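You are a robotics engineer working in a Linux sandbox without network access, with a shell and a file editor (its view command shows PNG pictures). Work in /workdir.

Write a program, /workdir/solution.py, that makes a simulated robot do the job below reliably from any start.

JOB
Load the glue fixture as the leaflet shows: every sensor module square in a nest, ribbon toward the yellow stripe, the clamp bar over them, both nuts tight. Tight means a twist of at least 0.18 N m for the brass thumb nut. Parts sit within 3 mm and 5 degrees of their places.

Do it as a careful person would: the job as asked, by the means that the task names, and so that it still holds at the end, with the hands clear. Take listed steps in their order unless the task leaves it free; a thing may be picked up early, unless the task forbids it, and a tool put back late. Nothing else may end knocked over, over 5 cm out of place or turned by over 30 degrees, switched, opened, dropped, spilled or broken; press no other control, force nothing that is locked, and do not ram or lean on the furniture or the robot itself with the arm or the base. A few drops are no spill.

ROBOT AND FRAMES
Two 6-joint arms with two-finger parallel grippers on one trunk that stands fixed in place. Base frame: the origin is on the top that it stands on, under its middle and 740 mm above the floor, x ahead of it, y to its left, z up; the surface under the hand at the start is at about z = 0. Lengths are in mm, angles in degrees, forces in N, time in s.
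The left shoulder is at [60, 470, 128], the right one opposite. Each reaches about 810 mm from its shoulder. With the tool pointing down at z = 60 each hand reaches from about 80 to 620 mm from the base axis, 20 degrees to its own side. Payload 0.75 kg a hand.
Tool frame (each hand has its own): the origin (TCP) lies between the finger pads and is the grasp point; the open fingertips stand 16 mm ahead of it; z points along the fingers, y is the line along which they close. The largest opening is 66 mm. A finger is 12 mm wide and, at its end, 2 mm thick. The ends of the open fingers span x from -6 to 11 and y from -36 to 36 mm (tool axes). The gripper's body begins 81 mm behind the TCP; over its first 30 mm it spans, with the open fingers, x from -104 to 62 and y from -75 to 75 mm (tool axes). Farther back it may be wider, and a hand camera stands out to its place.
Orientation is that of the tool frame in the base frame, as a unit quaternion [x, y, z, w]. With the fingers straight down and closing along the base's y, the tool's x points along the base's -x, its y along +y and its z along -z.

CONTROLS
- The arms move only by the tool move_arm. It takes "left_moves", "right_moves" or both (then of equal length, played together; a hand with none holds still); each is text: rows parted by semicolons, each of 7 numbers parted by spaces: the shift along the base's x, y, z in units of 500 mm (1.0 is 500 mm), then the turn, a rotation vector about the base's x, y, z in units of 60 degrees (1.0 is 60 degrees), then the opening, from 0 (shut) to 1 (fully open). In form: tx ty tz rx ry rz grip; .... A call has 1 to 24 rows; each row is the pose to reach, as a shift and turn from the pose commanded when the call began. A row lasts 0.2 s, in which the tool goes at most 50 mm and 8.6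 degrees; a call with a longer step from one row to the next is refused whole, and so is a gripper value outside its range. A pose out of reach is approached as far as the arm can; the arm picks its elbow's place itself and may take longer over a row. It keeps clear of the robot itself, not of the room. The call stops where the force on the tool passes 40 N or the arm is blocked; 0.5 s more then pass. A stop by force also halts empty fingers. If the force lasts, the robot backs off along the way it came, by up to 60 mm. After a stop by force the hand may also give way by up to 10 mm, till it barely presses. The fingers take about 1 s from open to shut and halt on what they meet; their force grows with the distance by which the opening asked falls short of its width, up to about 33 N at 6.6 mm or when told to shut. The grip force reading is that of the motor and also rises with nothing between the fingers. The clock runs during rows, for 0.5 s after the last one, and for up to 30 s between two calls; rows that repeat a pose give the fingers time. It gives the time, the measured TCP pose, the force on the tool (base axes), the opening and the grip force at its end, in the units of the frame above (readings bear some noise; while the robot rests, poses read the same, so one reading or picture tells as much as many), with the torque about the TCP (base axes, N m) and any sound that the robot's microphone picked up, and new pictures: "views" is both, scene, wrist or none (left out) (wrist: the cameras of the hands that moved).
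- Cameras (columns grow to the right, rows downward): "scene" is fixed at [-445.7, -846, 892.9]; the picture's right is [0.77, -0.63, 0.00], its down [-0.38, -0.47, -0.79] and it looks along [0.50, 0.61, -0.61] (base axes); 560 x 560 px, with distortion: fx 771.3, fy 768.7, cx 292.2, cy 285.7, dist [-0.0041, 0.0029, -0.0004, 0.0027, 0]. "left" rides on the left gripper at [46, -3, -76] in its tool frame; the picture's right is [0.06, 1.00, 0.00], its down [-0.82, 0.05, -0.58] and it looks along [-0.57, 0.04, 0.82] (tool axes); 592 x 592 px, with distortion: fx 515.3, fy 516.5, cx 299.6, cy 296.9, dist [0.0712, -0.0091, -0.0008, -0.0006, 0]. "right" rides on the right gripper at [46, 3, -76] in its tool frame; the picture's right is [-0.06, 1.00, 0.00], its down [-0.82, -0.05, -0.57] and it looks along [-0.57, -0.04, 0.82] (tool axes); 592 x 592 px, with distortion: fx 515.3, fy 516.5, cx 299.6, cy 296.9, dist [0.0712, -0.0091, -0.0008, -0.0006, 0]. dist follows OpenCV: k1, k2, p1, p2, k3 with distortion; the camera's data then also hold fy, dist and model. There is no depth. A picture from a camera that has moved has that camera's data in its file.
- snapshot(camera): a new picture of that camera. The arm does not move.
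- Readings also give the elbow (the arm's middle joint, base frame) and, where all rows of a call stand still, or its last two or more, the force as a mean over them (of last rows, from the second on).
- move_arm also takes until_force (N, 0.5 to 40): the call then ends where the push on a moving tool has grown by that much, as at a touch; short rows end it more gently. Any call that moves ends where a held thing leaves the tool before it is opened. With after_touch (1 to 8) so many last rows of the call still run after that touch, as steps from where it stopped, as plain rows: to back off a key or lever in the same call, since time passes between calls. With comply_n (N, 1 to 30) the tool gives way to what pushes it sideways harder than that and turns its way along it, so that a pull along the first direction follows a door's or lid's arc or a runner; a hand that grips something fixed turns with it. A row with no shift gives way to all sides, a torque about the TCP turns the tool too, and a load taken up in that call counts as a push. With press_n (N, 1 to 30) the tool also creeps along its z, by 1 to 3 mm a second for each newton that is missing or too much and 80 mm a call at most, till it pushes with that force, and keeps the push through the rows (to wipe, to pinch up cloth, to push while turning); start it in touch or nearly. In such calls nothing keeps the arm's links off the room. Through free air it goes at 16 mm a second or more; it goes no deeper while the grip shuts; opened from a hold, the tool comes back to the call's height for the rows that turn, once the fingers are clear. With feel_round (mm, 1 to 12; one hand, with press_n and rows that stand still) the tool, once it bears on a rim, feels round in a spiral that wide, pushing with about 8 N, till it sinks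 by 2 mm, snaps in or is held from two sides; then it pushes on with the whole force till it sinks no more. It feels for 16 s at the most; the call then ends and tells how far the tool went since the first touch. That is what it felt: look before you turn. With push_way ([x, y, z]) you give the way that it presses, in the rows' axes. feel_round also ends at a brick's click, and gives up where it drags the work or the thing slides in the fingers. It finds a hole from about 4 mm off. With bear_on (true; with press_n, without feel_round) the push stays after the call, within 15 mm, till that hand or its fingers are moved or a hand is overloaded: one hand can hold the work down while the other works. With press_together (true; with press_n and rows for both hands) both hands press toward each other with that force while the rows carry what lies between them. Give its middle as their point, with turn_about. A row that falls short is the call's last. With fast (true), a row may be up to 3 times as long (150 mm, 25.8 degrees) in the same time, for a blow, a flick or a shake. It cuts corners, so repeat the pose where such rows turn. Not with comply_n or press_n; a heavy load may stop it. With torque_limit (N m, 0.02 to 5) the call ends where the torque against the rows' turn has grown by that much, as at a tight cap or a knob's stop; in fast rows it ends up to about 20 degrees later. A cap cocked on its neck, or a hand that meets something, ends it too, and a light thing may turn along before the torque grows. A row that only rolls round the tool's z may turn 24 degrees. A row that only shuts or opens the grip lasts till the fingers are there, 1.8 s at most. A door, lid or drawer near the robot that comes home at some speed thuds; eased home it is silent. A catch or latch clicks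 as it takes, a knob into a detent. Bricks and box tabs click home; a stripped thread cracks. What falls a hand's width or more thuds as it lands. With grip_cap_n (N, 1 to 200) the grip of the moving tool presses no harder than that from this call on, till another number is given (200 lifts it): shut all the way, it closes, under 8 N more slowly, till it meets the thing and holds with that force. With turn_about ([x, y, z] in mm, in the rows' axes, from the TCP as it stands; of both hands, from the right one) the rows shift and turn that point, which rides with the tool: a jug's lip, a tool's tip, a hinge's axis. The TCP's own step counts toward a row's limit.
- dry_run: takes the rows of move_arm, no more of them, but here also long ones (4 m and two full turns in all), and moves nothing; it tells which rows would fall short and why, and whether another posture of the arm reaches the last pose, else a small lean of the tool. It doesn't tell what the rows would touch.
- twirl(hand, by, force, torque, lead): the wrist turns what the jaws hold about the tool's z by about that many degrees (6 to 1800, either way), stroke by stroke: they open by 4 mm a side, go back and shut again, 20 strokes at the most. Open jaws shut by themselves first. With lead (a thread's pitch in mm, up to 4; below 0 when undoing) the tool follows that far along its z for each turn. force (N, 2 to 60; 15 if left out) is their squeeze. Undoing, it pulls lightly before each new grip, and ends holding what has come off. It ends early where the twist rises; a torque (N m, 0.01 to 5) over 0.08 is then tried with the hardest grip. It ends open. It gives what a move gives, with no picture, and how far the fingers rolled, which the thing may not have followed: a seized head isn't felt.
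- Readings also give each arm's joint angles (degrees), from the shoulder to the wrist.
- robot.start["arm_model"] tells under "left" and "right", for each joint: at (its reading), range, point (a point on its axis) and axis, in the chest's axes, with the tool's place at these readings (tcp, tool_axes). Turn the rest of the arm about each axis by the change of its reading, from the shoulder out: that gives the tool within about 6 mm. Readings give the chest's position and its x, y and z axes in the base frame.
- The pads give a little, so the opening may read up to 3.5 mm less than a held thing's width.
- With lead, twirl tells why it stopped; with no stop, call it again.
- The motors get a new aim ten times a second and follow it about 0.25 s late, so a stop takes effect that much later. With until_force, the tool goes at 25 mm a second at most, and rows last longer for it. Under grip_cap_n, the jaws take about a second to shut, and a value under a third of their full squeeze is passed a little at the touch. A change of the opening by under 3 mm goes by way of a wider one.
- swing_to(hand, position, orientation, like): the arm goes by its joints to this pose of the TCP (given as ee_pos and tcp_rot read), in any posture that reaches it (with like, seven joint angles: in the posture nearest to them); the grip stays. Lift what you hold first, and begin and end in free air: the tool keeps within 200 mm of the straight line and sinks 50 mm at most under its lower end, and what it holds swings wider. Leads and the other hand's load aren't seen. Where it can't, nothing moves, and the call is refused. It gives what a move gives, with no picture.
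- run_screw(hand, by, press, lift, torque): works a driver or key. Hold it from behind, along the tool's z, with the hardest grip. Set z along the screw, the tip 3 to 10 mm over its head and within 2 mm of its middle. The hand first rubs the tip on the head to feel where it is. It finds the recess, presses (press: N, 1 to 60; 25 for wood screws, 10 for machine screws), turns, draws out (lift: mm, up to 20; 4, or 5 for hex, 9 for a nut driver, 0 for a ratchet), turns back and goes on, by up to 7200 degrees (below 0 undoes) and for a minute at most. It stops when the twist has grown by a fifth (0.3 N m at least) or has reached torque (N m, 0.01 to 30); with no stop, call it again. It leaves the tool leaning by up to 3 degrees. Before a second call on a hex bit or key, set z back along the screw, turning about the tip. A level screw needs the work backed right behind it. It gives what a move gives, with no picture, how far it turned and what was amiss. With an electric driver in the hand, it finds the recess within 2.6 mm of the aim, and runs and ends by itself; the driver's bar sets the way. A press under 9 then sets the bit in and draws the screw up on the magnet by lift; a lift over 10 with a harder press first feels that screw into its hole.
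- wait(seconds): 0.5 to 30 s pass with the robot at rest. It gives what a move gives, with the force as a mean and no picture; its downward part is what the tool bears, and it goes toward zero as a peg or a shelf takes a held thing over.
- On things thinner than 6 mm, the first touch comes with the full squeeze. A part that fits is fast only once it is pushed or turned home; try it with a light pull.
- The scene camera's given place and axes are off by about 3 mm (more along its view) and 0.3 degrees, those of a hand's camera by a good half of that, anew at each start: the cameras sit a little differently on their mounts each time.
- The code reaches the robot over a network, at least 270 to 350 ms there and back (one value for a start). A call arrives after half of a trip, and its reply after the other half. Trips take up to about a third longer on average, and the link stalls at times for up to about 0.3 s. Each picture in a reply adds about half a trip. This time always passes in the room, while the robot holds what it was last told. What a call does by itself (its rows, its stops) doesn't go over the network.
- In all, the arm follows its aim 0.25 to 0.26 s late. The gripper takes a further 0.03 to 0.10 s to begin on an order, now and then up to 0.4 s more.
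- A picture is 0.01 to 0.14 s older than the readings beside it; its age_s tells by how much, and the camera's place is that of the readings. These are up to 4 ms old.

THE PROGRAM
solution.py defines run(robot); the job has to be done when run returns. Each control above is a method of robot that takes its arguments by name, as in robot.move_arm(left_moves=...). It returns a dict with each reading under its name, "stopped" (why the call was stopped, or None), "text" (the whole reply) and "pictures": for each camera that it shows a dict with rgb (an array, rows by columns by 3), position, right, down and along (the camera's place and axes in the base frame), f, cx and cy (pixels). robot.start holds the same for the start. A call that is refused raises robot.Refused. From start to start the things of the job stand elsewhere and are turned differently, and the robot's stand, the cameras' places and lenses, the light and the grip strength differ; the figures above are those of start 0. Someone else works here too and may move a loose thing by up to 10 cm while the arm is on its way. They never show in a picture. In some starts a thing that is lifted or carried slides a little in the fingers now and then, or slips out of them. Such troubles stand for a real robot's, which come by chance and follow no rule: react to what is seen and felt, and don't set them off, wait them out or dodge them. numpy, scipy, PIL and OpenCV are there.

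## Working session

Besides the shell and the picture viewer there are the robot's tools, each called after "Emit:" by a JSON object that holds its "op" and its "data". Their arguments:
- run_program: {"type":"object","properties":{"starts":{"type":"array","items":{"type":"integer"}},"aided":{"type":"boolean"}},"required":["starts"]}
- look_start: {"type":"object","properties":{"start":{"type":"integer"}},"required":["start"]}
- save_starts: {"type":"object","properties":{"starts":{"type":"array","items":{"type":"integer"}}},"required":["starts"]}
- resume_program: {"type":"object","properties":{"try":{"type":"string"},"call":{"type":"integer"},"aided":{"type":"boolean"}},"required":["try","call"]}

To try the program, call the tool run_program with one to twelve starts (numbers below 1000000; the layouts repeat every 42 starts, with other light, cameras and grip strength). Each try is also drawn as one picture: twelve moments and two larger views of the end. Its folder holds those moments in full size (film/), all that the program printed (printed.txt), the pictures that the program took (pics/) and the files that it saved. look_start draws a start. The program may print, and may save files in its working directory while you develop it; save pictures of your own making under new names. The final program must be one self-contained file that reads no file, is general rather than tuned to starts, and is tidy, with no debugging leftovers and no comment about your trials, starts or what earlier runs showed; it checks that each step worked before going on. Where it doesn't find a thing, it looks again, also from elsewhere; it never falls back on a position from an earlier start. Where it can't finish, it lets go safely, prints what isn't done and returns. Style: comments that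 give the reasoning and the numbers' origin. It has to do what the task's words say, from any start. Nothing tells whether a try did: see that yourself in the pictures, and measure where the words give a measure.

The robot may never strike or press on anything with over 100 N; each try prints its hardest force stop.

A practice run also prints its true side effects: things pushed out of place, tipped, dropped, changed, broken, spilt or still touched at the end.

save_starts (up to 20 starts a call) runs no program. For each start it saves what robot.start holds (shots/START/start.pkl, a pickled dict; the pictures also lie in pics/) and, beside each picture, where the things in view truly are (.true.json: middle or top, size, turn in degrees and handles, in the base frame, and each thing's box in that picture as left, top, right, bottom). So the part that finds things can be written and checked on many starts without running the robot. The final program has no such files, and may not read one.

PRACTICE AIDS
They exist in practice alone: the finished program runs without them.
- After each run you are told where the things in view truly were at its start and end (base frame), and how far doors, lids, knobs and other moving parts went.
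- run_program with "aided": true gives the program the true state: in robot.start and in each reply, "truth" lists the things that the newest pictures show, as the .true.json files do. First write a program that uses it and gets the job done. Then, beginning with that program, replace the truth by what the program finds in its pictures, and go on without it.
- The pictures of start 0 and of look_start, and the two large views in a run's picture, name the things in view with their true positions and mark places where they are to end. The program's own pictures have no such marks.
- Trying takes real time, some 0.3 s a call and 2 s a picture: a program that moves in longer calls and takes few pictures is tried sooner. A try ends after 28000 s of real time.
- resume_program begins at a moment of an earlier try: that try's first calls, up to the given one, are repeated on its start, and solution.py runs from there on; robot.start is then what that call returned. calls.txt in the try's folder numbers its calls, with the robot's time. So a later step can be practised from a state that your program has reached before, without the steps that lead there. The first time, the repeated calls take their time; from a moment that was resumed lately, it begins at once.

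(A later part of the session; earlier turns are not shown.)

```bash
cd /workdir && cat src/10_geometry.py src/25_models.py src/30_fitting.py
```

```text
"""Loads the glue fixture: four sensor modules into their nests, the clamp bar over them, then both thumb nuts tight.

The arms are soft and their readings are off by millimetres and degrees, while a nest leaves about 1 mm of play. So all
fine work is steered by the hand cameras. A part's or the fixture's shape is fitted to each picture: the fixture tells
where the hand truly is, and the held part how it sits in the fingers. Each step is checked by sight, by the fingers'
opening or the wrist's twist. When one fails, the hands are emptied, missing parts are sought, and it is planned anew.
"""
import copy
import functools

import cv2
import numpy as np
from scipy.optimize import minimize
from scipy.spatial import ConvexHull
from scipy.spatial.transform import Rotation

# ---------------------------------------------------------------- poses
# A pose is a 4x4 matrix; lengths are in mm, angles in degrees.


def pose(position=(0, 0, 0), turn=(0, 0, 0)):
    T = np.eye(4)
    T[:3, :3] = Rotation.from_rotvec(np.array(turn, float), degrees=True).as_matrix()
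    T[:3, 3] = position
    return T


def flat(x, y, z=0.0, yaw=0.0):
    return pose((x, y, z), (0, 0, yaw))


def moved(T, x=0.0, y=0.0, z=0.0):
    return pose((x, y, z)) @ T


def inv(T):
    return np.linalg.inv(T)


def apply(T, points):
    return np.asarray(points, float) @ T[:3, :3].T + T[:3, 3]


def turn_of(T):
    return Rotation.from_matrix(T[:3, :3]).as_rotvec(degrees=True)


def yaw_of(T):
    return np.degrees(np.arctan2(T[1, 0], T[0, 0]))


def tilt_of(T):
    return np.degrees(np.arccos(np.clip(T[2, 2], -1, 1)))


def level(T):
    return flat(*T[:3, 3], yaw_of(T))


def norm(v):
    return float(np.linalg.norm(v))


def unit(v):
    return v / (np.linalg.norm(v, axis=-1, keepdims=True) + 1e-12)


# ---------------------------------------------------------------- pictures


class Picture:
    """One picture with its lens; `pose` is the camera's place as the robot gives it."""

    def __init__(self, data):
        self.rgb = np.asarray(data["rgb"])
        self.image = cv2.GaussianBlur(self.rgb.astype(np.float32), (0, 0), 0.7)
        self.palette = LOG_COLOUR
        self.height, self.width = self.rgb.shape[:2]
        self.f = float(data["f"])
        self.K = np.array([[self.f, 0, data["cx"]], [0, data.get("fy", self.f), data["cy"]], [0, 0, 1]])
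        self.dist = np.array(data.get("dist", np.zeros(5)), float)
        u, _, v = np.linalg.svd(np.array([data["right"], data["down"], data["along"]], float).T)
        self.pose = np.eye(4)
        self.pose[:3, :3] = u @ v
        self.pose[:3, 3] = data["position"]

    def project(self, points):
        """Pixels of points in the camera's frame; points far outside the view stay far outside."""
        z = np.maximum(points[..., 2], 1e-3)
        x, y = points[..., 0] / z, points[..., 1] / z
        r = np.minimum(x * x + y * y, 1.5)
        k1, k2, p1, p2, k3 = self.dist
        g = 1 + r * (k1 + r * (k2 + r * k3))
        xc, yc = np.clip(x, -1, 1), np.clip(y, -1, 1)
        u = x * g + 2 * p1 * xc * yc + p2 * (r + 2 * xc * xc)
        v = y * g + p1 * (r + 2 * yc * yc) + 2 * p2 * xc * yc
        return np.stack([self.K[0, 0] * u + self.K[0, 2], self.K[1, 1] * v + self.K[1, 2]], -1)

    def rays(self, pixels):
        pixels = np.ascontiguousarray(pixels, float).reshape(-1, 1, 2)
        n = cv2.undistortPoints(pixels, self.K, self.dist).reshape(-1, 2)
        return unit(np.c_[n, np.ones(len(n))])

    def inside(self, pixels, margin=2):
        u, v = pixels[..., 0], pixels[..., 1]
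        return (u >= margin) & (v >= margin) & (u <= self.width - 1 - margin) & (v <= self.height - 1 - margin)

    def sample(self, pixels, image=None):
        """Colours at a 2-D array of pixel places."""
        pixels = np.clip(pixels, -5, 5000).astype(np.float32)
        return cv2.remap(self.image if image is None else image, pixels[..., 0], pixels[..., 1],
                         cv2.INTER_LINEAR, borderMode=cv2.BORDER_REPLICATE)


# The dimensions below were measured from camera pictures of the parts, to about 0.2 mm.
# Fixture frame: origin under the plate's middle, x toward the yellow stripe, y along the row of nests.
NEST_YS, NEST_FLOOR, RIM_TOP = (75, 25, -25, -75), 16.0, 20.3
STUD_YS, COLLAR_TOP, STUD_TOP = (118, -118), 28.0, 44.0
BAR_THICK, NUT_WIDTH = 8.0, 25.5


def fixture_shape(side="steel side"):
    pieces = [(side, box(-47.4, 47.4, -137.3, 137.3, 0, 11.3)),
              ("steel", box(-47.4, 47.4, -137.3, 137.3, 11.3, 12.1)),
              ("mat", box(-24.85, 24.85, -99.85, 99.85, 12.1, NEST_FLOOR)),
              ("stripe", box(29.1, 44.9, -99.85, 99.85, 12.1, 12.3))]
    # A rim's section (outward, up): a low wall with a flared lead-in.
    section = [(0, NEST_FLOOR), (0, 18.7), (1.9, RIM_TOP), (2.87, 19.45), (2, NEST_FLOOR)]
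    for y in NEST_YS:
        for s in (-1, 1):
            pieces.append(("rim", [(s * (17.8 + o), y + e * 14.4, z) for o, z in section for e in (-1, 1)]))
            pieces.append(("rim", [(e * 20.5, y + s * (11.8 + o), z) for o, z in section for e in (-1, 1)]))
    for y in STUD_YS:
        pieces += [("steel side", lathe(0, y, [(7.9, 12.1), (7.9, COLLAR_TOP - 0.6)])),
                   ("steel", lathe(0, y, [(7.9, COLLAR_TOP - 0.6), (7.3, COLLAR_TOP)])),
                   ("steel", lathe(0, y, [(3, COLLAR_TOP), (3, STUD_TOP - 0.7), (2.3, STUD_TOP)], 12))]
    return Shape(pieces)


def module_shape():
    """Origin under the middle, x toward the ribbon: a seated module has the fixture's axes."""
    def ring(a, b, z):
        return [(i * x, j * y, z) for x, y in ((a, b - 0.6), (a - 0.6, b)) for i in (-1, 1) for j in (-1, 1)]
    return Shape([("board", box(-16.9, 16.9, -10.9, 10.9, 0, 2.9)),
                  ("housing", ring(16.25, 10.15, 2.9) + ring(16.25, 10.15, 10.8) + ring(15.75, 9.65, 11.3)),
                  ("board", box(-15.2, -5.6, -9, -0.75, 11.3, 11.6)),
                  ("housing", lathe(3.5, 0, [(8.1, 11.3), (8.1, 16.4)])),
                  ("lens", lathe(3.5, 0, [(7.3, 16.4), (5, 17.5)])),
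                  ("lens", lathe(3.5, 0, [(5, 17.5), (5, 25.6)])),
                  ("chip", box(12.35, 15.9, -1, 6.8, 11.3, 12.3)),
                  ("plug", box(13.35, 14.9, 0.4, 5.5, 12.3, 13.5)),
                  ("ribbon", [(x + t, y, z) for x, z in ((13, 13.5), (10, 27)) for t in (0, 0.5) for y in (1, 4.6)])])


def bar_shape():
    """Origin under the middle, x toward the yellow edge: the fitted bar has the fixture's axes."""
    ys = [-129.8] + [y + s * 9.8 for y in NEST_YS[::-1] for s in (-1, 1)] + [129.8]
    pieces = [("stripe", box(18.2, 22.9, -100, 100, BAR_THICK, BAR_THICK + 0.1))]
    for material, z0, z1 in (("bar side", 0, BAR_THICK - 0.3), ("bar", BAR_THICK - 0.3, BAR_THICK)):
        pieces += [(material, box(-22.9, -5.9, -129.8, 129.8, z0, z1)),
                   (material, box(17.1, 22.9, -129.8, 129.8, z0, z1))]
        pieces += [(material, box(-5.9, 17.1, a, b, z0, z1)) for a, b in zip(ys[::2], ys[1::2])]
    pieces += [("bar side", lathe(0, y, [(3.6, BAR_THICK), (3.6, BAR_THICK + 0.05)], 12)) for y in STUD_YS]
    return Shape(pieces)


def nut_shape():
    """Origin under the boss that the knurled disc stands on."""
    return Shape([("brass", lathe(0, 0, [(7, 0), (7, 5)], 12)),
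                  ("brass", lathe(0, 0, [(12, 5), (12.75, 5.7), (12.75, 14.3), (12, 15)], 24))])


def leaflet_shape():
    """An A3 card that leans back by 27 degrees; origin under the middle of its lower edge, x toward its back."""
    return Shape([("paper", [(x, y, z) for x, z in ((0, 0), (135, 265), (193, 0)) for y in (-210, 210)])])


def stand_shape():
    """The robot's own trunk (foot, block and backward leaning pole) and the bases of its arms, in the base frame."""
    pieces = [lathe(0, 0, [(48, 0), (48, 45)], 12), lathe(0, 0, [(34, 45), (34, 105)], 12),
              lathe(0, 0, [(24, 105)], 12) + lathe(-135, 0, [(24, 500)], 12)]
    for y in (470, -470):
        pieces += [lathe(60, y, [(105, 0), (105, 18)], 12), lathe(60, y, [(72, 18), (56, 80), (56, 150)], 12)]
    return Shape([("finger", points) for points in pieces])


TIP_Z, TIP_X = 15.7, 3.5  # the middle of the fingertips' edge, in the tool's frame


def finger_shape(opening):
    section = [(8.5, 0, TIP_Z), (-1.5, 0, TIP_Z), (8.5, 1.6, TIP_Z), (-1.5, 1.6, TIP_Z),
               (-24.8, 6.3, -50), (22, 6.3, -50), (23, 25, -50), (-24.8, 25, -50)]
    return Shape([("finger", [(x, s * (opening / 2 + y), z) for x, y, z in section]) for s in (-1, 1)])


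@functools.lru_cache(64)
def hand_balls(opening):
    """The hand as balls (x, y, z, radius) in the tool's frame: points on the fingers, closest near their tips."""
    balls = [(TIP_X - 5 * t + a * (5 + 18.5 * t), s * (opening / 2 + y), TIP_Z - 65.7 * t, 0)
             for t in np.linspace(0, 1, 11) ** 1.7 for y in (6.3 * t, 1.6 + 23.4 * t)
             for a in np.linspace(-1, 1, 5) for s in (-1, 1)]
    for s in (-1, 1):  # the fingers' carriages and their rail
        balls += [(0, s * (opening / 2 + 20), -76, 26), (0, s * 24, -105, 36), (0, s * 20, -145, 34)]
    # The housing that stands out on one side, the camera on the other, and the wrist.
    return np.array(balls + [(-80, 0, -110, 32), (-50, 0, -115, 28), (46, 0, -88, 18), (0, 0, -200, 42)])


# ---------------------------------------------------------------- fitting a shape to a picture


class Outline:
    """The points where a shape at pose T (in the camera) should show a change of colour in the picture."""

    def __init__(self, picture, shape, T, others=(), spacing=4.0):
        e, eye = shape.edges, np.r_[inv(T)[:3, 3], 1]
        e = e[(e[:, 6:10] @ eye > 0) != (e[:, 10:14] @ eye > 0)]  # one face seen, the other not
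        a, b = apply(T, e[:, :3]), apply(T, e[:, 3:6])
        length = np.linalg.norm(unit(a) - unit(b), axis=1) * picture.f
        count = np.where(length > 1, np.ceil(length / spacing), 0).astype(int)
        ids = np.repeat(np.arange(len(e)), count)
        share = (np.arange(len(ids)) - np.repeat(np.cumsum(count) - count, count) + 0.5) / count[ids]
        e = e[ids]
        points = e[:, :3] + share[:, None] * (e[:, 3:6] - e[:, :3])
        seen = apply(T, points)
        keep = (seen[:, 2] > 20) & picture.inside(picture.project(seen), 3)
        e, points, seen = e[keep], points[keep], seen[keep]
        pixels, piece = picture.project(seen), e[:, 14].astype(int)
        along = unit(picture.project(apply(T, points + 0.1 * unit(e[:, 3:6] - e[:, :3]))) - pixels)
        normal = np.c_[along[:, 1], -along[:, 0]]
        middle = picture.project(apply(T, points + 0.1 * unit(shape.spheres[piece, :3] - points)))
        normal *= -np.sign(((middle - pixels) * normal).sum(1))[:, None]  # outward from the piece
        keep = np.zeros(len(points), bool)
        contrast = np.zeros((len(points), 3))
        if len(points):
            # Keep a point only if its piece is in sight just inside it and something else shows just outside.
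            rays = picture.rays(np.vstack([pixels - 1.2 * normal, pixels + 1.2 * normal]))
            inner, outer = cast([(shape, T), *others], rays)[1].reshape(2, -1)
            depth = cast([(shape, T), *others], picture.rays(pixels + 0.3 * normal))[0]
            contrast = picture.palette[outer] - picture.palette[inner]
            keep = ((inner == shape.material[piece]) & (depth > np.linalg.norm(seen, axis=1) - 0.8)
                    & (np.linalg.norm(contrast, axis=1) > 0.25))
        self.points, self.pixels, self.normal = points[keep], pixels[keep], normal[keep]
        self.contrast, self.piece = contrast[keep], piece[keep]

    def __len__(self):
        return len(self.points)

    def response(self, picture, steps):
        """How well the picture shows each point's change of colour at these steps along its normal (about 0 to 1)."""
        along = np.c_[self.normal[:, 1], -self.normal[:, 0]]
        places = self.pixels[:, None] + self.normal[:, None] * np.r_[steps[0] - 1, steps, steps[-1] + 1][:, None]
        colour = sum(picture.sample(places + k * along[:, None]) for k in (-1, 0, 1)) / 3
        level = cv2.blur(colour, (7, 1)) + 8
        change = colour[:, 2:] - colour[:, :-2]
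        way = unit(self.contrast)[:, None]
        relative = change / level[:, 1:-1]
        fitting = (relative * way).sum(2)
        fitting -= 0.5 * np.linalg.norm(relative - fitting[..., None] * way, axis=2)
        # The peak's place is read from the plain change, which unlike the relative one is not drawn to the dark side.
        return fitting / (0.5 * np.linalg.norm(self.contrast, axis=1)[:, None]), (change * way).sum(2)

    def search(self, picture, reach):
        """The offset along each normal to the best matching edge, and that match's weight."""
        steps = np.arange(-reach - 1, reach + 2.0)
        match, change = self.response(picture, steps)
        peak = (change[:, 1:-1] >= change[:, :-2]) & (change[:, 1:-1] > change[:, 2:])
        worth = np.clip(match[:, 1:-1], 0, 0.7) * peak * np.exp(-0.5 * (steps[1:-1] / (0.8 * reach)) ** 2)
        rows, k = np.arange(len(self)), worth.argmax(1) + 1
        before, at, after = change[rows, k - 1], change[rows, k], change[rows, k + 1]
        offset = steps[k] + np.clip(0.5 * (before - after) / np.minimum(before - 2 * at + after, -1e-6), -0.5, 0.5)
        return offset, np.clip((match[rows, k] - 0.08) / 0.35, 0, 1) * (worth.max(1) > 0)


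class Fit:
    """A fitted pose T in the camera, the share of the outline found there, and the pose's covariance."""

    def __init__(self, T, share=0.0, count=0, covariance=None):
        self.T, self.share, self.count = T, share, count
        self.worth = share * np.sqrt(count)
        self.covariance = np.eye(6) * 1e4 if covariance is None else covariance


def fit(picture, shape, T, others=(), prior=None, spread=(30, 30, 30, 10, 10, 10), reaches=(10, 7, 5, 3, 3, 2)):
    """Moves a shape from T till its outline lies on the picture's edges.

    `spread` tells how far (mm, degrees, in the shape's own axes) it may lie from the pose `prior`.
    """
    prior = T if prior is None else prior
    pull = np.diag(1 / np.square(np.array(spread, float)))
    for reach in reaches:
        line = Outline(picture, shape, T, others)
        if len(line) < 12:
            return Fit(T)
        offset, weight = line.search(picture, reach)
        goal = ((line.pixels + line.normal * offset[:, None]) * line.normal).sum(1)

        def across(U):
            return (picture.project(apply(U, line.points)) * line.normal).sum(1)

        for scale in (reach, 0.6 * reach, 0.4 * reach):
            now = across(T)
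            J = np.stack([across(T @ pose(d[:3], d[3:])) - now for d in 0.01 * np.eye(6)], 1) / 0.01
            miss = goal - now
            # Neighbouring points err alike, so each counts as a measurement good to 1.5 px only.
            w = weight / (1 + (miss / max(scale, 0.8)) ** 2) ** 2 / 1.5 ** 2
            away = inv(prior) @ T
            information = J.T @ (J * w[:, None]) + pull
            step = np.linalg.solve(information, J.T @ (w * miss) - pull @ np.r_[away[:3, 3], turn_of(away)])
            T = T @ pose(step[:3], step[3:])
    # The shapes are good to 0.5 mm, which from close by is more than the edges' 1.5 px.
    allowed = np.maximum(1.5, 0.5 * picture.f / apply(T, line.points)[:, 2])
    found = (weight > 0.25) & (np.abs(goal - across(T)) < allowed)
    return Fit(T, found.mean(), int(found.sum()), np.linalg.inv(information))


def rings(*circles):
    """Edges, as pairs of points, round level circles given as (radii by turns, height, number of corners)."""
    edges = []
    for radii, z, count in circles:
        a, r = np.arange(count + 1) * 2 * np.pi / count, np.resize(radii, count + 1)
        points = np.c_[r * np.cos(a), r * np.sin(a), np.full(count + 1, z)]
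        edges.append(np.stack([points[:-1], points[1:]], 1))
    return np.vstack(edges)


# The nut's sharp edges: the bore's mouth and three rims with 24 teeth each; and the boss's end if it lies upside down.
TEETH = rings((3.35, 15, 16), ((12.3, 11.7), 15, 48), ((13, 12.35), 14.3, 48), ((13, 12.35), 5.7, 48))
BOSS = rings((7, 20, 24))
OVER = pose((0, 0, 20), (180, 0, 0))  # turns a nut over, its disc staying where it is


def shows_top(T, steepness=0.45):
    """Whether a nut at pose T in the camera turns its top that way (by this cosine), its teeth 1.5 px deep or more."""
    return norm(T[:3, 3]) < 200 and inv(T)[2, 3] - 10 > steepness * norm(T[:3, 3])


def fit_teeth(picture, T, rough):
    """The pose of a nut seen from close by, `rough` mm about T. It mirrors its surroundings, so any edge counts.

    The share tells how far the best pose stands out from the others: about 1 for a nut, under 0.7 for none.
    """
    middles, eye = TEETH.mean(1), inv(T)[:3, 3]
    teeth = TEETH[(middles[:, 2] > 10) | (((eye - middles) * unit(middles * (1, 1, 0))).sum(1) > 15)]
    top, sight = T @ pose((0, 0, 15)), unit(eye - (0, 0, 15))
    slopes = [cv2.Sobel(picture.image, -1, dx, 1 - dx) / 8 for dx in (1, 0)]

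    def varied(x):
        """x holds shifts in the top's plane and along the line of sight, and a turn; each unit is about a pixel."""
        return top @ pose(0.2 * np.r_[x[:2], 0] + x[2] * sight, x[3:]) @ pose((0, 0, -15))

    def strength(x, shifts=np.zeros((1, 2)), edges=teeth, summary=np.mean):
        a, b = np.moveaxis(picture.project(apply(varied(x), edges)), 1, 0)
        places = np.stack([a + t * (b - a) for t in (0.2, 0.5, 0.8)]).reshape(1, -1, 2) + shifts[:, None]
        gx, gy = (picture.sample(places, slope).reshape(len(shifts), 3, -1, 3).mean(1) for slope in slopes)
        along = unit(b - a)
        return summary(np.sqrt(np.linalg.norm(gx * along[:, 1:] - gy * along[:, :1], axis=2)), 1)

    def grid(half, step):
        line = np.arange(-half, half + step, step) * picture.f / top[2, 3]
        return np.stack(np.meshgrid(line, line), -1).reshape(-1, 2)

    shifts = grid(rough, 0.3)
    starts = [np.array([0, 0, depth * rough, 0, 0, yaw]) for depth in (-0.7, 0, 0.7) for yaw in range(0, 15, 3)]
    coarse = np.array([strength(x, shifts) for x in starts])
    found = []
    for k in np.argsort(-coarse.max(1))[:3]:
        ray = inv(top)[:3, :3] @ picture.rays(picture.project(top[:3, 3]) + shifts[coarse[k].argmax()])[0]
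        start = starts[k] + np.r_[(inv(top)[:2, 3] - ray[:2] * inv(top)[2, 3] / ray[2]) / 0.2, 0, 0, 0, 0]
        simplex = start + 1.5 * np.vstack([np.zeros(6), np.eye(6)])
        found.append(minimize(lambda x: -strength(x)[0], start, method="Nelder-Mead",
                              options={"initial_simplex": simplex, "xatol": 0.1, "fatol": 1e-3}))
    best = min(found, key=lambda result: result.fun)
    U = varied(best.x) @ flat(0, 0, 0, -yaw_of(inv(T) @ varied(best.x)))
    seen = Fit(U, -0.55 * (best.fun / np.median(strength(best.x, grid(6, 1))) + 1), len(teeth))
    # Where the boss's edge would be, a plain top shows a fifth of the teeth's strength, and a boss over half of it.
    seen.shows_boss = strength(best.x, edges=BOSS, summary=np.median)[0] > -0.35 * best.fun
    return seen
```

```bash
cd /workdir && cat src/40_arm.py; cat t67.py raw.py
```

```text
# ---------------------------------------------------------------- arms
FULL_OPENING = 66.0
EMPTY = 7.0  # fingers that shut further hold nothing, or only a stud
ROW_SHIFT, ROW_TURN = 36.0, 6.5  # three quarters of what a row may do
SLOW = 0.06  # the pace of fine moves, 2 mm a row: a jerk would scatter the joints over their dead bands


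class Trouble(Exception):
    """A step did not work; the caller looks again and tries anew."""


MISHAPS = (Trouble, ValueError, cv2.error)  # the latter two come from a fit to a picture that shows next to nothing


def sag(q):
    """By how many degrees the arm's weight bends each joint. This and `friction` are fitted to the lag in free air."""
    upper, fore = np.sin(np.radians([q[1] + 11, q[1] + q[2]]))  # the links' levers
    return np.array([0, 0.94 * upper + 0.6 * fore, 0.45 * fore, 0, 0, 0])


def friction(q):
    """Half of each joint's dead band, which widens with its load; a tenth is left off, so that moves end short."""
    return 0.9 * (np.array([0.17, 0.16, 0.26, 0.12, 0.1, 0.13]) + np.array([0, 0.57, 0.29, 0, 0, 0]) * np.abs(sag(q)))


def rows_between(A, B):
    d = difference(B, A)
    return max(norm(d[:3]) / ROW_SHIFT, norm(d[3:]) / ROW_TURN)


def subdivided(path, step):
    """The joint angles along a path after its first point, no joint changing by more than `step` at a time."""
    return [a + t * (b - a) for a, b in zip(path, path[1:])
            for t in np.linspace(0, 1, int(np.abs(b - a).max() / step) + 2)[1:]]


class Arm:
    """One arm. `joints` and `tool` tell where it truly is: its readings plus the offsets found with the camera."""

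    def __init__(self, robot, name):
        self.robot, self.name, self.side = robot, name, 1 if name == "left" else -1
        self.offsets = np.zeros(6)
        self.lead = np.zeros(6)  # how far the command stands ahead of the joints, their sag left aside
        self.push = np.zeros(6)  # the part of that lead which presses on something
        self.facing = DOWN  # the commanded orientation: the sum of all turns since the start, when it is straight down
        self.opening = FULL_OPENING
        self.load = None  # the thing in the fingers, with its pose in the tool's frame
        self.gripped = 0.0  # the opening with which they took it
        self.bench = np.array(COLOURS["table"], float)
        self.note(robot.start)
        # The camera sits a little differently on its mount than it is given, so find the fingers in its picture.
        picture = Picture(robot.start["pictures"][name])
        given = inv(forward(self.side, self.read)) @ picture.pose
        fingers = fit(picture, finger_shape(self.width), inv(given), spread=(2, 2, 2, 0.2, 0.2, 0.2),
                      reaches=(25, 15, 8, 4, 3, 2))
        self.mount = inv(fingers.T) if fingers.share > 0.4 else given

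    def note(self, reply):
        # The third of the seven angles is a dummy. They are rounded to 0.1 degree; the tool's place is finer.
        q = np.delete(reply[self.name + "_joint angles"], 2)
        rest = reply[self.name + "_ee_pos"] - forward(self.side, q)[:3, 3]
        self.read, self.width = q + np.linalg.pinv(jacobian(self.side, q)[:3]) @ rest, reply[self.name + "_width"]
        self.force = np.array(reply[self.name + "_wrist_force"])
        self.torque = -forward(self.side, q)[:3, 2] @ reply[self.name + "_moment"]  # against a clockwise turn
        return reply

    @property
    def joints(self):
        return self.read + self.offsets

    @property
    def tool(self):
        return forward(self.side, self.joints)

    @property
    def twist(self):
        """The last joint's angle, counted clockwise."""
        return -self.side * self.read[5]

    @property
    def aim(self):
        """Where the tool would go if what it presses on gave way."""
        return forward(self.side, self.joints + self.push)

    def rows(self, moves):
        rows = np.c_[np.array(moves) / np.repeat((500, 60), 3), np.full(len(moves), self.opening / FULL_OPENING)]
        return {self.name + "_moves": ";".join(" ".join(f"{v:.5f}" for v in row) for row in rows)}

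    def moves(self, commands):
        """Joint commands (as read, the lead included) as shifts and turns from the last command."""
        origin, *poses = [forward(self.side, q - sag(q)) for q in [self.read + self.lead, *commands]]
        return [difference(T, origin) for T in poses]

    def allowed(self, T):
        """Asks the robot, which keeps its own margin from the arm's base, whether it would go to a pose near it."""
        outward = unit(outward_of(self.side, T))
        ends = [inverse(self.side, moved(T, *(out * outward + (0, 0, up)))) for out, up in ((130, 80), (-3, -3))]
        if any(q is None for q in ends):
            return False
        path = np.vstack([np.linspace(self.joints, ends[0], 12), np.linspace(*ends, 8)]) - self.offsets
        short = self.robot.dry_run(**self.rows(self.moves(path))).get(self.name + " hand would fall short") or ""
        return str(len(path)) not in short.split("(")[0].replace(",", " ").split()

    def play(self, moves, **options):
        """Sends rows of shifts and turns. A stop puts the command where the tool is, so the sag becomes a lead."""
        try:
            reply = self.note(self.robot.move_arm(**self.rows(moves), **options))
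        except self.robot.Refused as refusal:
            raise Trouble(f"the {self.name} arm refused a move ({refusal})") from None
        self.facing = pose(turn=moves[-1][3:]) @ self.facing
        if reply["stopped"]:
            self.facing, self.lead, self.push = forward(self.side, self.read), sag(self.read), np.zeros(6)
            if "torque_limit" not in options or "torque" not in reply["stopped"]:
                raise Trouble(f"the {self.name} arm was stopped ({reply['stopped']})")
        elif "out of reach" in reply["text"]:
            # It stands at the margin that the robot keeps from itself, and only one plain row upward gets it off that.
            self.note(self.robot.move_arm(**self.rows([(0, 0, 30, 0, 0, 0)])))
            self.facing = forward(self.side, self.read - sag(self.read))
            self.lead, self.push = np.zeros((2, 6))
            raise Trouble(f"the {self.name} arm does not get there")
        return reply

    def send(self, commands, **options):
        reply = self.play(self.moves(commands), **options)
        self.lead = commands[-1] - self.read
        return reply

    def check_load(self):
        """A module that slides out of the tips is caught by its lens, which only the opening shows."""
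        if self.load and abs(self.width - self.gripped) > 3:
            self.gripped = self.width
            raise Trouble(f"the {self.load.kind.name} has slipped in the fingers")

    def roll(self, angle, step=20, **options):
        """Turns the last joint alone, clockwise as seen from behind, and tells whether a twist stopped it.

        The axis is the commanded one: about the sagging tool's own axis the other joints would have to move too.
        """
        calls = int(abs(angle) / step / 23) + 1
        for _ in range(calls):
            turns, before = np.linspace(0, angle / calls, int(abs(angle) / calls / step) + 2)[1:], self.read
            if self.play([np.r_[0, 0, 0, turn * self.facing[:3, 2]] for turn in turns], **options)["stopped"]:
                return True
            self.lead[:5] += (before - self.read)[:5]
        return False

    def relax(self):
        """Takes the command back to the joints. Nothing moves, but the arm neither presses nor creeps any more."""
        self.send([self.read + share * self.lead for share in (0.67, 0.33, 0)])
        self.lead, self.push = np.zeros((2, 6))

    def follow(self, path, touching=False, pace=1.0):
        """Moves through true joint angles, each joint's command leading by its friction.

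        In touch, the way that was not gone is kept as the push. In free air it is forgotten, so that the next move
        corrects it.
        """
        before, commands, last, way = self.read, [self.read + self.lead], self.joints + self.push, np.zeros(6)
        for q in subdivided([last, *path], 2.0):
            moving = np.abs(q - last) > np.maximum(0.05, friction(q) / 5)
            way, last = np.where(moving, np.sign(q - last), way), np.where(moving, q, last)
            commands.append(q - self.offsets + np.where(way, way * friction(q), self.lead - self.push))
        poses = [forward(self.side, q) for q in commands]
        length = np.cumsum([0] + [rows_between(a, b) + 1e-6 for a, b in zip(poses, poses[1:])]) / pace
        # Start and end gently: a row covers a third of the usual way, the next two thirds.
        count = int(np.ceil(length[-1] + 2 * min(length[-1], 1)))
        steps = np.minimum(np.minimum(np.arange(1, count + 1), np.arange(count, 0, -1)), 3)
        marks = np.cumsum(steps) / steps.sum() * length[-1]
        commands = np.array([np.interp(marks, length, column) for column in np.transpose(commands)]).T
        for part in np.array_split(commands, np.ceil(count / 22)):
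            self.send(part)
            self.check_load()
        if self.force[2] > 26 or norm(self.force[:2]) > 28:  # friction and a light push read up to 21 N
            self.relax()
            raise Trouble(f"the {self.name} hand has met something")
        self.push = (path[-1] - self.joints) * touching
        # A joint that has slid stands at the edge of its dead band, wherever it has come to rest.
        band, slid = friction(self.read), way * (self.read - before) > 0.15
        self.lead = self.push + np.where(slid, way * band, np.clip(self.lead - self.push, -band, band))

    def line(self, T):
        """The joint angles along the straight way to a tool pose."""
        here = self.aim
        d = difference(T, here)
        count = int(3 * rows_between(here, T)) + 1
        path = [reach(self.side, pose(here[:3, 3] + t * d[:3], t * d[3:]) @ pose(turn=turn_of(here)), 0)
                for t in np.arange(1, count + 1) / count]
        if any(q is None for q in path):
            raise Trouble(f"the {self.name} arm cannot go straight to {T[:3, 3].round()}")
        return path

    def move(self, T, **options):
        self.follow(self.line(T), **options)

    def settle(self, T):
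        """Comes to a pose from above, so that the shoulder, which has by far the most friction, need not turn back."""
        for k in range(5):
            miss = difference(T, self.tool)
            aside = k < 2 and (norm(miss[:2]) > 2.5 or norm(miss[3:]) > 1.5)
            if aside or not -8 < miss[2] < 1.5:
                self.move(moved(T, z=4), pace=2 * SLOW)
            elif miss[2] < -1.2:
                self.move(moved(self.tool, z=miss[2] + 0.3), pace=SLOW)
        self.nudge(T)

    def nudge(self, T, touching=False):
        """Takes out a small miss sideways and in yaw with the wrist alone; the waist slips in steps of over 1 mm."""
        tips, wanted = pose((0, 0, TIP_Z)), [0, 1, 5]
        if not touching:
            self.relax()
        force = self.force
        for _ in range(1 if touching else 4):
            miss = difference(T @ tips, self.tool @ tips)[wanted]
            # Open fingers have room to spare. A force that grows means that the tips are standing on something.
            if norm(miss * (1, 1, 2)) < (0.35 if self.load else 0.9) or norm(self.force - force) > 8:
                break
            step = np.linalg.solve(jacobian(self.side, self.joints, tips)[wanted, 3:], miss)
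            self.follow([self.joints + self.push + np.r_[0, 0, 0, step]], touching, SLOW / 2)

    def hold(self, **options):
        """One row that stands still."""
        before = self.read
        reply = self.send([self.read + self.lead], **options)
        self.push = (self.push + before - self.read) * self.push.any()
        return reply

    def set_opening(self, opening):
        self.opening = float(np.clip(opening, 0, FULL_OPENING))
        self.hold()

    def look(self):
        return View(self, self.hold(views="wrist")["pictures"][self.name])
from raw import *
run='045_start230'; S=rawscene(run,None); load_up(S,(MODULE,BAR)); S.upset=True
print(six(S.fixture.T)); F=S.fixture.T
true=F@pose((32,98,25),(0,90,0))@pose((0,0,-7.5))
ims=[]
for n in (361,364,366,371,373,376,380,386,388,396,410,422,424,426,428,680,684):
    V=rawview(run,n); ok=S.locate_hand(V); ok=S.locate_hand(V); F=S.fixture.T; true=F@pose((32,98,25),(0,90,0))@pose((0,0,-7.5))
    px=V.pixels(true[:3,3])
    if not V.inside(px): continue
    seen=S.measure(V,NUT,[true],(20,20,5,10,10,.01),[],3)
    c=[(inv(F)@T)[:3,3].round() for T in S.candidates(V,NUT) if norm((T-true)[:2,3])<40]
    print(n,ok,'dist %.0f'%norm((V.camera-true)[:3,3]),'fit from truth %.2f/%d'%(seen.share,seen.count),six(inv(true)@V.camera@seen.T),'cands',c)
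    for fallen in (False,True):
        S.detect(V,NUT,fallen); print('     ',fallen,[tiltdir(inv(F)@t.T)+' w%.1f'%t.worth for t in S.all(NUT) if norm((t.T-true)[:2,3])<60]); S.things=[t for t in S.things if t.kind is not NUT]
    im=overlay(V,S,Thing(NUT,true),seen.T,4); im=cv2.getRectSubPix(im,(400,400),tuple(px*4)); cv2.putText(im,str(n),(5,20),0,.6,(0,0,255),2); ims.append(im)
mont(ims,4,'m.png')
"""views from runs without a log: only pictures and their camera data"""
from lib import *
def data(f):
    d=json.load(open(f[:-4]+'.json')); d['rgb']=cv2.imread(f)[...,::-1].copy(); return d
_A={}
def arms_of(run):
    if run not in _A:
        A={}
        for h in ('left','right'):
            d=data(glob.glob(f'runs/{run}/pics/000_{h}.png')[0]); s=1 if h=='left' else -1
            R=np.array([[0.06*s,1,0],[-0.82,0.05*s,-0.575],[-0.573,0.037*s,0.819]]).T; u,_,v=np.linalg.svd(R)
            given=np.eye(4); given[:3,:3]=u@v; given[:3,3]=(46,-3*s,-76)
            f=fit(Picture(d),finger_shape(65.9),inv(given),spread=(2,2,2,.2,.2,.2),reaches=(25,15,8,4,3,2))
            A[h]=FakeArm(dict(hand=h,mount=inv(f.T),given=given,width=66)); A[h].load=None; A[h].allowed=lambda T:True
        _A[run]=A
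    return _A[run]
def rawview(run,n,width=65.9):
    f=glob.glob(f'runs/{run}/pics/{n:03d}_*.png')[0]; h=f.split('_')[-1][:-4]; d=data(f); a=arms_of(run)[h]
    a.read=inverse(a.side,Picture(d).pose@inv(a.given_mount)); a.width=width; a.tool=forward(a.side,a.read+a.offsets); V=View(a,d); V.n=n; return V
def rawscene(run,F,upto=70):
    A=arms_of(run); S=Scene([A['left'],A['right']])
    ns=sorted(int(f.split('/')[-1][:3]) for f in glob.glob(f'runs/{run}/pics/*t.png'))
    V=[rawview(run,n) for n in ns if 0<n][:12]
    S.find_fixture(V[:8])
    for v in V[8:]: S.find_fixture([v])
    S.find_bystanders(V)
    return S
def load_up(S,kinds):
    for k in kinds:
        for slot in SLOTS[k]: S.things.append(Thing(k,S.fixture.T@slot)); S.things[-1].placed=True
def tiltdir(T): return 'at %s tilt %.0f dir %.0f'%(T[:3,3].round(1),tilt_of(T),np.degrees(np.arctan2(T[1,2],T[0,2])))
```

```bash
cd /workdir && cat src/20_shapes.py | head -50; cat lib.py | head -80; cat dropper.py inject.py plan.py leaner.py
```

```text
# ---------------------------------------------------------------- shapes
# Colours under neutral light. Only the ratios between them are used, so brightness and colour cast drop out.
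COLOURS = {
    "table": (92, 122, 106), "steel": (160, 160, 160), "steel side": (105, 105, 105), "mat": (52, 52, 54),
    "rim": (180, 130, 48), "stripe": (190, 162, 36), "housing": (165, 160, 155), "board": (32, 80, 52),
    "chip": (48, 48, 48), "lens": (52, 50, 44), "plug": (45, 105, 185), "ribbon": (120, 105, 55),
    "brass": (140, 108, 40), "bar": (56, 56, 62), "bar side": (34, 36, 38), "finger": (34, 36, 35),
    "tray": (60, 90, 135), "paper": (200, 195, 180),
    "plate end": (112, 135, 123),  # it mirrors the table, yet is lighter than the shadow at its foot
}
MATERIAL = {name: k for k, name in enumerate(COLOURS)}
LOG_COLOUR = np.log(np.array(list(COLOURS.values()), float))


def box(x0, x1, y0, y1, z0, z1):
    return [(x, y, z) for x in (x0, x1) for y in (y0, y1) for z in (z0, z1)]


def lathe(x, y, profile, sides=20):
    """A convex round body about an upright axis; the profile lists (radius, height)."""
    a = np.arange(sides) * 2 * np.pi / sides
    grow = 2 / (1 + np.cos(np.pi / sides))  # so the polygon has the circle's mean radius
    return [(x + grow * r * c, y + grow * r * s, z) for r, z in profile for c, s in zip(np.cos(a), np.sin(a))]


class Shape:
    """A thing as a union of convex pieces, each of one material, given as (material, corner points)."""

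    def __init__(self, pieces):
        planes, edges, spheres = [], [], []
        for k, (_, points) in enumerate(pieces):
            points = np.array(points, float)
            hull = ConvexHull(points)
            faces = hull.equations
            planes.append(np.unique(faces.round(6) + 0.0, axis=0))
            for i, others in enumerate(hull.neighbors):
                for corner, j in enumerate(others):
                    if i < j and faces[i, :3] @ faces[j, :3] < 0.9999:
                        a, b = points[np.delete(hull.simplices[i], corner)]
                        edges.append(np.r_[a, b, faces[i], faces[j], k])
            middle = (points.min(0) + points.max(0)) / 2
            spheres.append(np.r_[middle, np.linalg.norm(points - middle, axis=1).max()])
        self.planes, self.edges, self.spheres = planes, np.array(edges), np.array(spheres)
        self.material = np.array([MATERIAL[name] for name, _ in pieces])
        self.corners = np.vstack([points for _, points in pieces])

    def cast(self, T, rays):
        """For rays from the camera (T: the thing's pose there): the distance to the first piece met, and that piece."""
import glob,pickle,json,sys,time
for _f in sorted(glob.glob('/workdir/src/[1-8]*.py')): exec(compile(open(_f).read(),_f,'exec'))
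from montage import mont
from dev import start,truth,zoom
np.set_printoptions(precision=2,suppress=True,linewidth=160)
def draw(pic,things,k=2,crop=None,others=(),img=None):
    im=cv2.resize(pic.rgb[...,::-1],None,fx=k,fy=k,interpolation=cv2.INTER_CUBIC) if img is None else img
    for n,(sh,T) in enumerate(things):
        l=Outline(pic,sh,T,[t for j,t in enumerate(things) if j!=n]+list(others),spacing=2.5)
        if not len(l): continue
        o,w=l.search(pic,2)
        for p,oo,ww in zip(l.pixels,o,w):
            c=(0,255,0) if ww>.25 and abs(oo)<1.5 else (0,0,255)
            cv2.circle(im,(int((p[0]+.5)*k*16-8),int((p[1]+.5)*k*16-8)),14,c,-1,cv2.LINE_AA,4)
    if crop is not None:
        x,y,r=crop; im=cv2.getRectSubPix(im,(int(2*r*k),int(2*r*k)),(x*k,y*k))
    return im
def load(run): return pickle.load(open(glob.glob(f'/workdir/runs/{run}*/log.pkl')[0],'rb'))
def six(T): return np.r_[T[:3,3],turn_of(T)]
def read(r,h):
    T=np.eye(4); T[:3,:3]=Rotation.from_quat(r[h+'_tcp_rot']).as_matrix(); T[:3,3]=r[h+'_ee_pos']; return T
def calibrate(make,d,free,views,rounds=(8,6,4,3,3,2),sd=3.0,spread=(30,30,30,10,10,10)):
    """views: dicts with pic,T,others,(arg). make(d,arg)->Shape"""
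    d=dict(d); d0=dict(d)
    for reach in rounds:
        H=np.eye(len(free))/sd**2; g=np.array([(d0[k]-d[k])/sd**2 for k in free]); tot=0; cache={}
        for v in views:
            arg=v.get('arg')
            if arg not in cache:
                pieces=make(d,arg); sh=Shape(pieces)
                C=sh.corners; dC=[(np.vstack([p for _,p in make({**d,k:d[k]+.01},arg)])-C)/.01 for k in free]
                own=np.concatenate([[k]*len(p) for k,(_,p) in enumerate(pieces)])
                cache[arg]=sh,C,np.array(dC),own
            sh,C,dC,own=cache[arg]; pic=v['pic']; sp=v.get('spread',spread)
            f=fit(pic,sh,v['T'],v.get('others',()),prior=v.get('prior'),spread=sp,reaches=(reach,reach)); T=v['T']=f.T; v['share']=f.share
            l=Outline(pic,sh,T,v.get('others',()))
            if len(l)<12: continue
            o,w=l.search(pic,reach); w=w/(1+(o/max(.5*reach,1))**2)**2/1.5**2
            e=sh.edges; a,b=e[:,:3],e[:,3:6]; ab=b-a
            s=np.clip(((l.points[:,None]-a)*ab).sum(2)/(ab**2).sum(1),0,1)
            dist=np.linalg.norm(a+s[...,None]*ab-l.points[:,None],axis=2)+1e3*(e[:,14][None]!=l.piece[:,None])
            ie=dist.argmin(1); s=s[np.arange(len(ie)),ie]
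            ia=(np.linalg.norm(a[ie][:,None]-C,axis=2)+1e3*(own[None]!=l.piece[:,None])).argmin(1)
            ib=(np.linalg.norm(b[ie][:,None]-C,axis=2)+1e3*(own[None]!=l.piece[:,None])).argmin(1)
            ac=lambda U,P:(pic.project(apply(U,P))*l.normal).sum(1)
            now=ac(T,l.points)
            Jp=np.stack([ac(T@pose(x[:3],x[3:]),l.points)-now for x in .01*np.eye(6)],1)/.01
            Jd=np.stack([ac(T,l.points+.01*(c[ia]*(1-s[:,None])+c[ib]*s[:,None]))-now for c in dC],1)/.01
            pull=np.diag(1/np.square(np.array(sp,float))); aw=six(inv(v['prior'])@T) if v.get('prior') is not None else np.zeros(6)
            A=Jp.T@(Jp*w[:,None])+pull; B=Jp.T@(Jd*w[:,None]); Ai=np.linalg.inv(A)
            H+=Jd.T@(Jd*w[:,None])-B.T@Ai@B; g+=Jd.T@(w*o)-B.T@Ai@(Jp.T@(w*o)-pull@aw)
        st=np.linalg.solve(H,g)
        for k,x in zip(free,st): d[k]+=x
        print('reach',reach,'share',np.mean([v['share'] for v in views]).round(3),'step',np.abs(st).max().round(2))
    print(', '.join('%s=%.2f(%.2f)'%(k,d[k],s) for k,s in zip(free,np.sqrt(np.diag(np.linalg.inv(H))))))
    return d
class FakeArm:
    def __init__(s,v):
        s.name=v['hand']; s.side=1 if s.name=='left' else -1; s.mount=v['mount']; s.given_mount=v['given']; s.offsets=np.zeros(6); s.width=v['width']; s.bench=np.array(COLOURS['table'],float)
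def views_of(path):
    D=pickle.load(open(path,'rb')); arms={}; V=[]
    for v in D['views']:
        a=arms.setdefault(v['hand'],FakeArm(v)); a.width=v['width']; a.read=v['read']; V.append(View(a,v['pic']))
    return D,arms,V
PAL=np.array([(255,255,255),(128,0,128),(0,220,255),(255,80,0),(0,110,0)],np.float32)
def kinds_img(k): return np.clip(k@PAL,0,255).astype(np.uint8)
def tpose(t):
    n=t['name']; c=np.array(t['centre'],float)
    if n=='sensor module': return MODULE,flat(c[0],c[1],c[2]-13.5,t['yaw'])
    if n=='clamp bar': return BAR,flat(c[0],c[1],c[2]-4,t['yaw']+90)
    if n=='brass thumb nut': return NUT,flat(c[0],c[1],c[2]-7.5,0)
    if n=='leaflet': return LEAFLET,flat(c[0],c[1],0,t['yaw']+90)@flat(-96.5,0)
    return TRAY,flat(c[0],c[1],0,t['yaw']+90)
KINDS={k.name:k for k in (FIXTURE,MODULE,BAR,NUT,TRAY,LEAFLET,STAND)}
_L={}
def log(run):
    if run not in _L: _L[run]=pickle.load(open(glob.glob(f'/workdir/runs/{run}/log.pkl')[0],'rb'))
    return _L[run]
def moment(run,n):
    """view and scene as they were at call n"""
import random
_rows, _send = Arm.rows, Arm.send
def rows(s, moves):
    k = DEV.pop('open_from', None)
    if k is None: return _rows(s, moves)
    g = np.where(np.arange(len(moves)) >= k, s.width + 6, 0) / FULL_OPENING
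    r = np.c_[np.array(moves) / np.repeat((500, 60), 3), g]
    return {s.name + "_moves": ";".join(" ".join(f"{v:.5f}" for v in row) for row in r)}
def send(s, commands, **o):
    if DEV.get('drop_in') is not None and s.load and len(commands) > 4:
        DEV['drop_in'] -= len(commands)
        if DEV['drop_in'] < 0:
            k = int(np.clip(DEV['drop_in'] + len(commands) - 1, 0, len(commands) - 2)); DEV['drop_in'] = None
            DEV['open_from'] = k
            _send(s, commands[:k + 4], **o)
            s.hold(); s.lead, s.push = np.zeros((2, 6))
            say('DROP', s.load.kind.name, 'at', apply(inv(DEV['job'].scene.fixture.T), tips_of(s.tool)))
            raise Trouble('dropped on purpose')
    return _send(s, commands, **o)
Arm.rows, Arm.send = rows, send
def travel_and_drop(job, arm, T, lo=0.35):
    job.park(job.arms[1 - job.arms.index(arm)]); job.rise(arm)
    path = job.planner.route(arm, T); P = [forward(arm.side, q) for q in [arm.joints] + path]
    n = sum(rows_between(a, b) for a, b in zip(P, P[1:])) + 2
    DEV['drop_in'] = int(n * random.uniform(lo, 0.95))
    arm.follow(path, pace=1.0 if n > 6 else 0.5)
    DEV['drop_in'] = 0; arm.move(moved(arm.tool, z=3), pace=SLOW/3)
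    DEV['drop_in'] = None

# drop loads during real carries
_travel = Worker.travel
def travel(s, arm, T):
    plan = DEV.setdefault('plan', dict(PLAN))
    if arm.load and plan.get(arm.load.kind.name, 0) > 0 and not DEV.get('aside'):
        plan[arm.load.kind.name] -= 1
        return travel_and_drop(s, arm, s.aloft(arm, T), LO)
    return _travel(s, arm, T)
Worker.travel = travel
wrap_method(Worker, 'put_aside', lambda *a: DEV.update(aside=0), lambda *a: DEV.update(aside=1))
wrap_method(Job, 'step', None, lambda *a: DEV.update(aside=0))
_survey0 = Job.survey
def survey(s):
    random.seed(str(s.robot.start['left_ee_pos']) + SEED); _survey0(s)
Job.survey = survey
PLAN = {'thumb nut': 4}; LO = 0.15; SEED = 'b'
_undone = Job.undone
Job.undone = lambda s: [k for k in _undone(s) if k is NUT]
def tighten(s, arm, slot, tool):
    nut = s.start_thread(arm); nut.T = s.scene.fixture.T @ moved(slot, z=5); nut.placed = True; s.travel(arm, tool)
Job.tighten = tighten

# lay the bar on its edge across the fixture once
import random
_insert0 = Worker.insert
def insert(s, arm, slot):
    if arm.load.kind is BAR and not DEV.get('leant'):
        DEV['leant'] = 1; random.seed(str(s.robot.start['left_ee_pos']))
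        for _ in range(200):
            yaw, roll, y = random.choice((1, -1)) * random.uniform(40, 75), random.choice((1, -1)) * random.uniform(50, 62), random.choice((-50, 0, 50))
            T = s.scene.fixture.T @ flat(0, y, 62, yaw) @ flat(0, random.choice((1, -1)) * random.uniform(30, 70)) @ pose(turn=(0, roll, 0))
            tool = T @ inv(arm.load.T); qs = [reach(arm.side, U) for U in (tool, s.aloft(arm, tool))]
            if all(q is not None for q in qs) and abs(qs[0][3]) < 80 and s.planner.gaps(arm, qs[0], hand_balls(60)).min() > 6 and qs[0][2] > 50:
                s.travel(arm, tool); arm.move(tool, pace=0.4)
                say('DROP bar', six(inv(s.scene.fixture.T) @ T))
                arm.load = None; arm.set_opening(66); s.scene.lost.append(tips_of(arm.tool)); s.scene.upset = True
                arm.move(arm.tool @ pose((0, 0, -25)), pace=0.4)
                raise Trouble('dropped on purpose')
    return _insert0(s, arm, slot)
Worker.insert = insert
```

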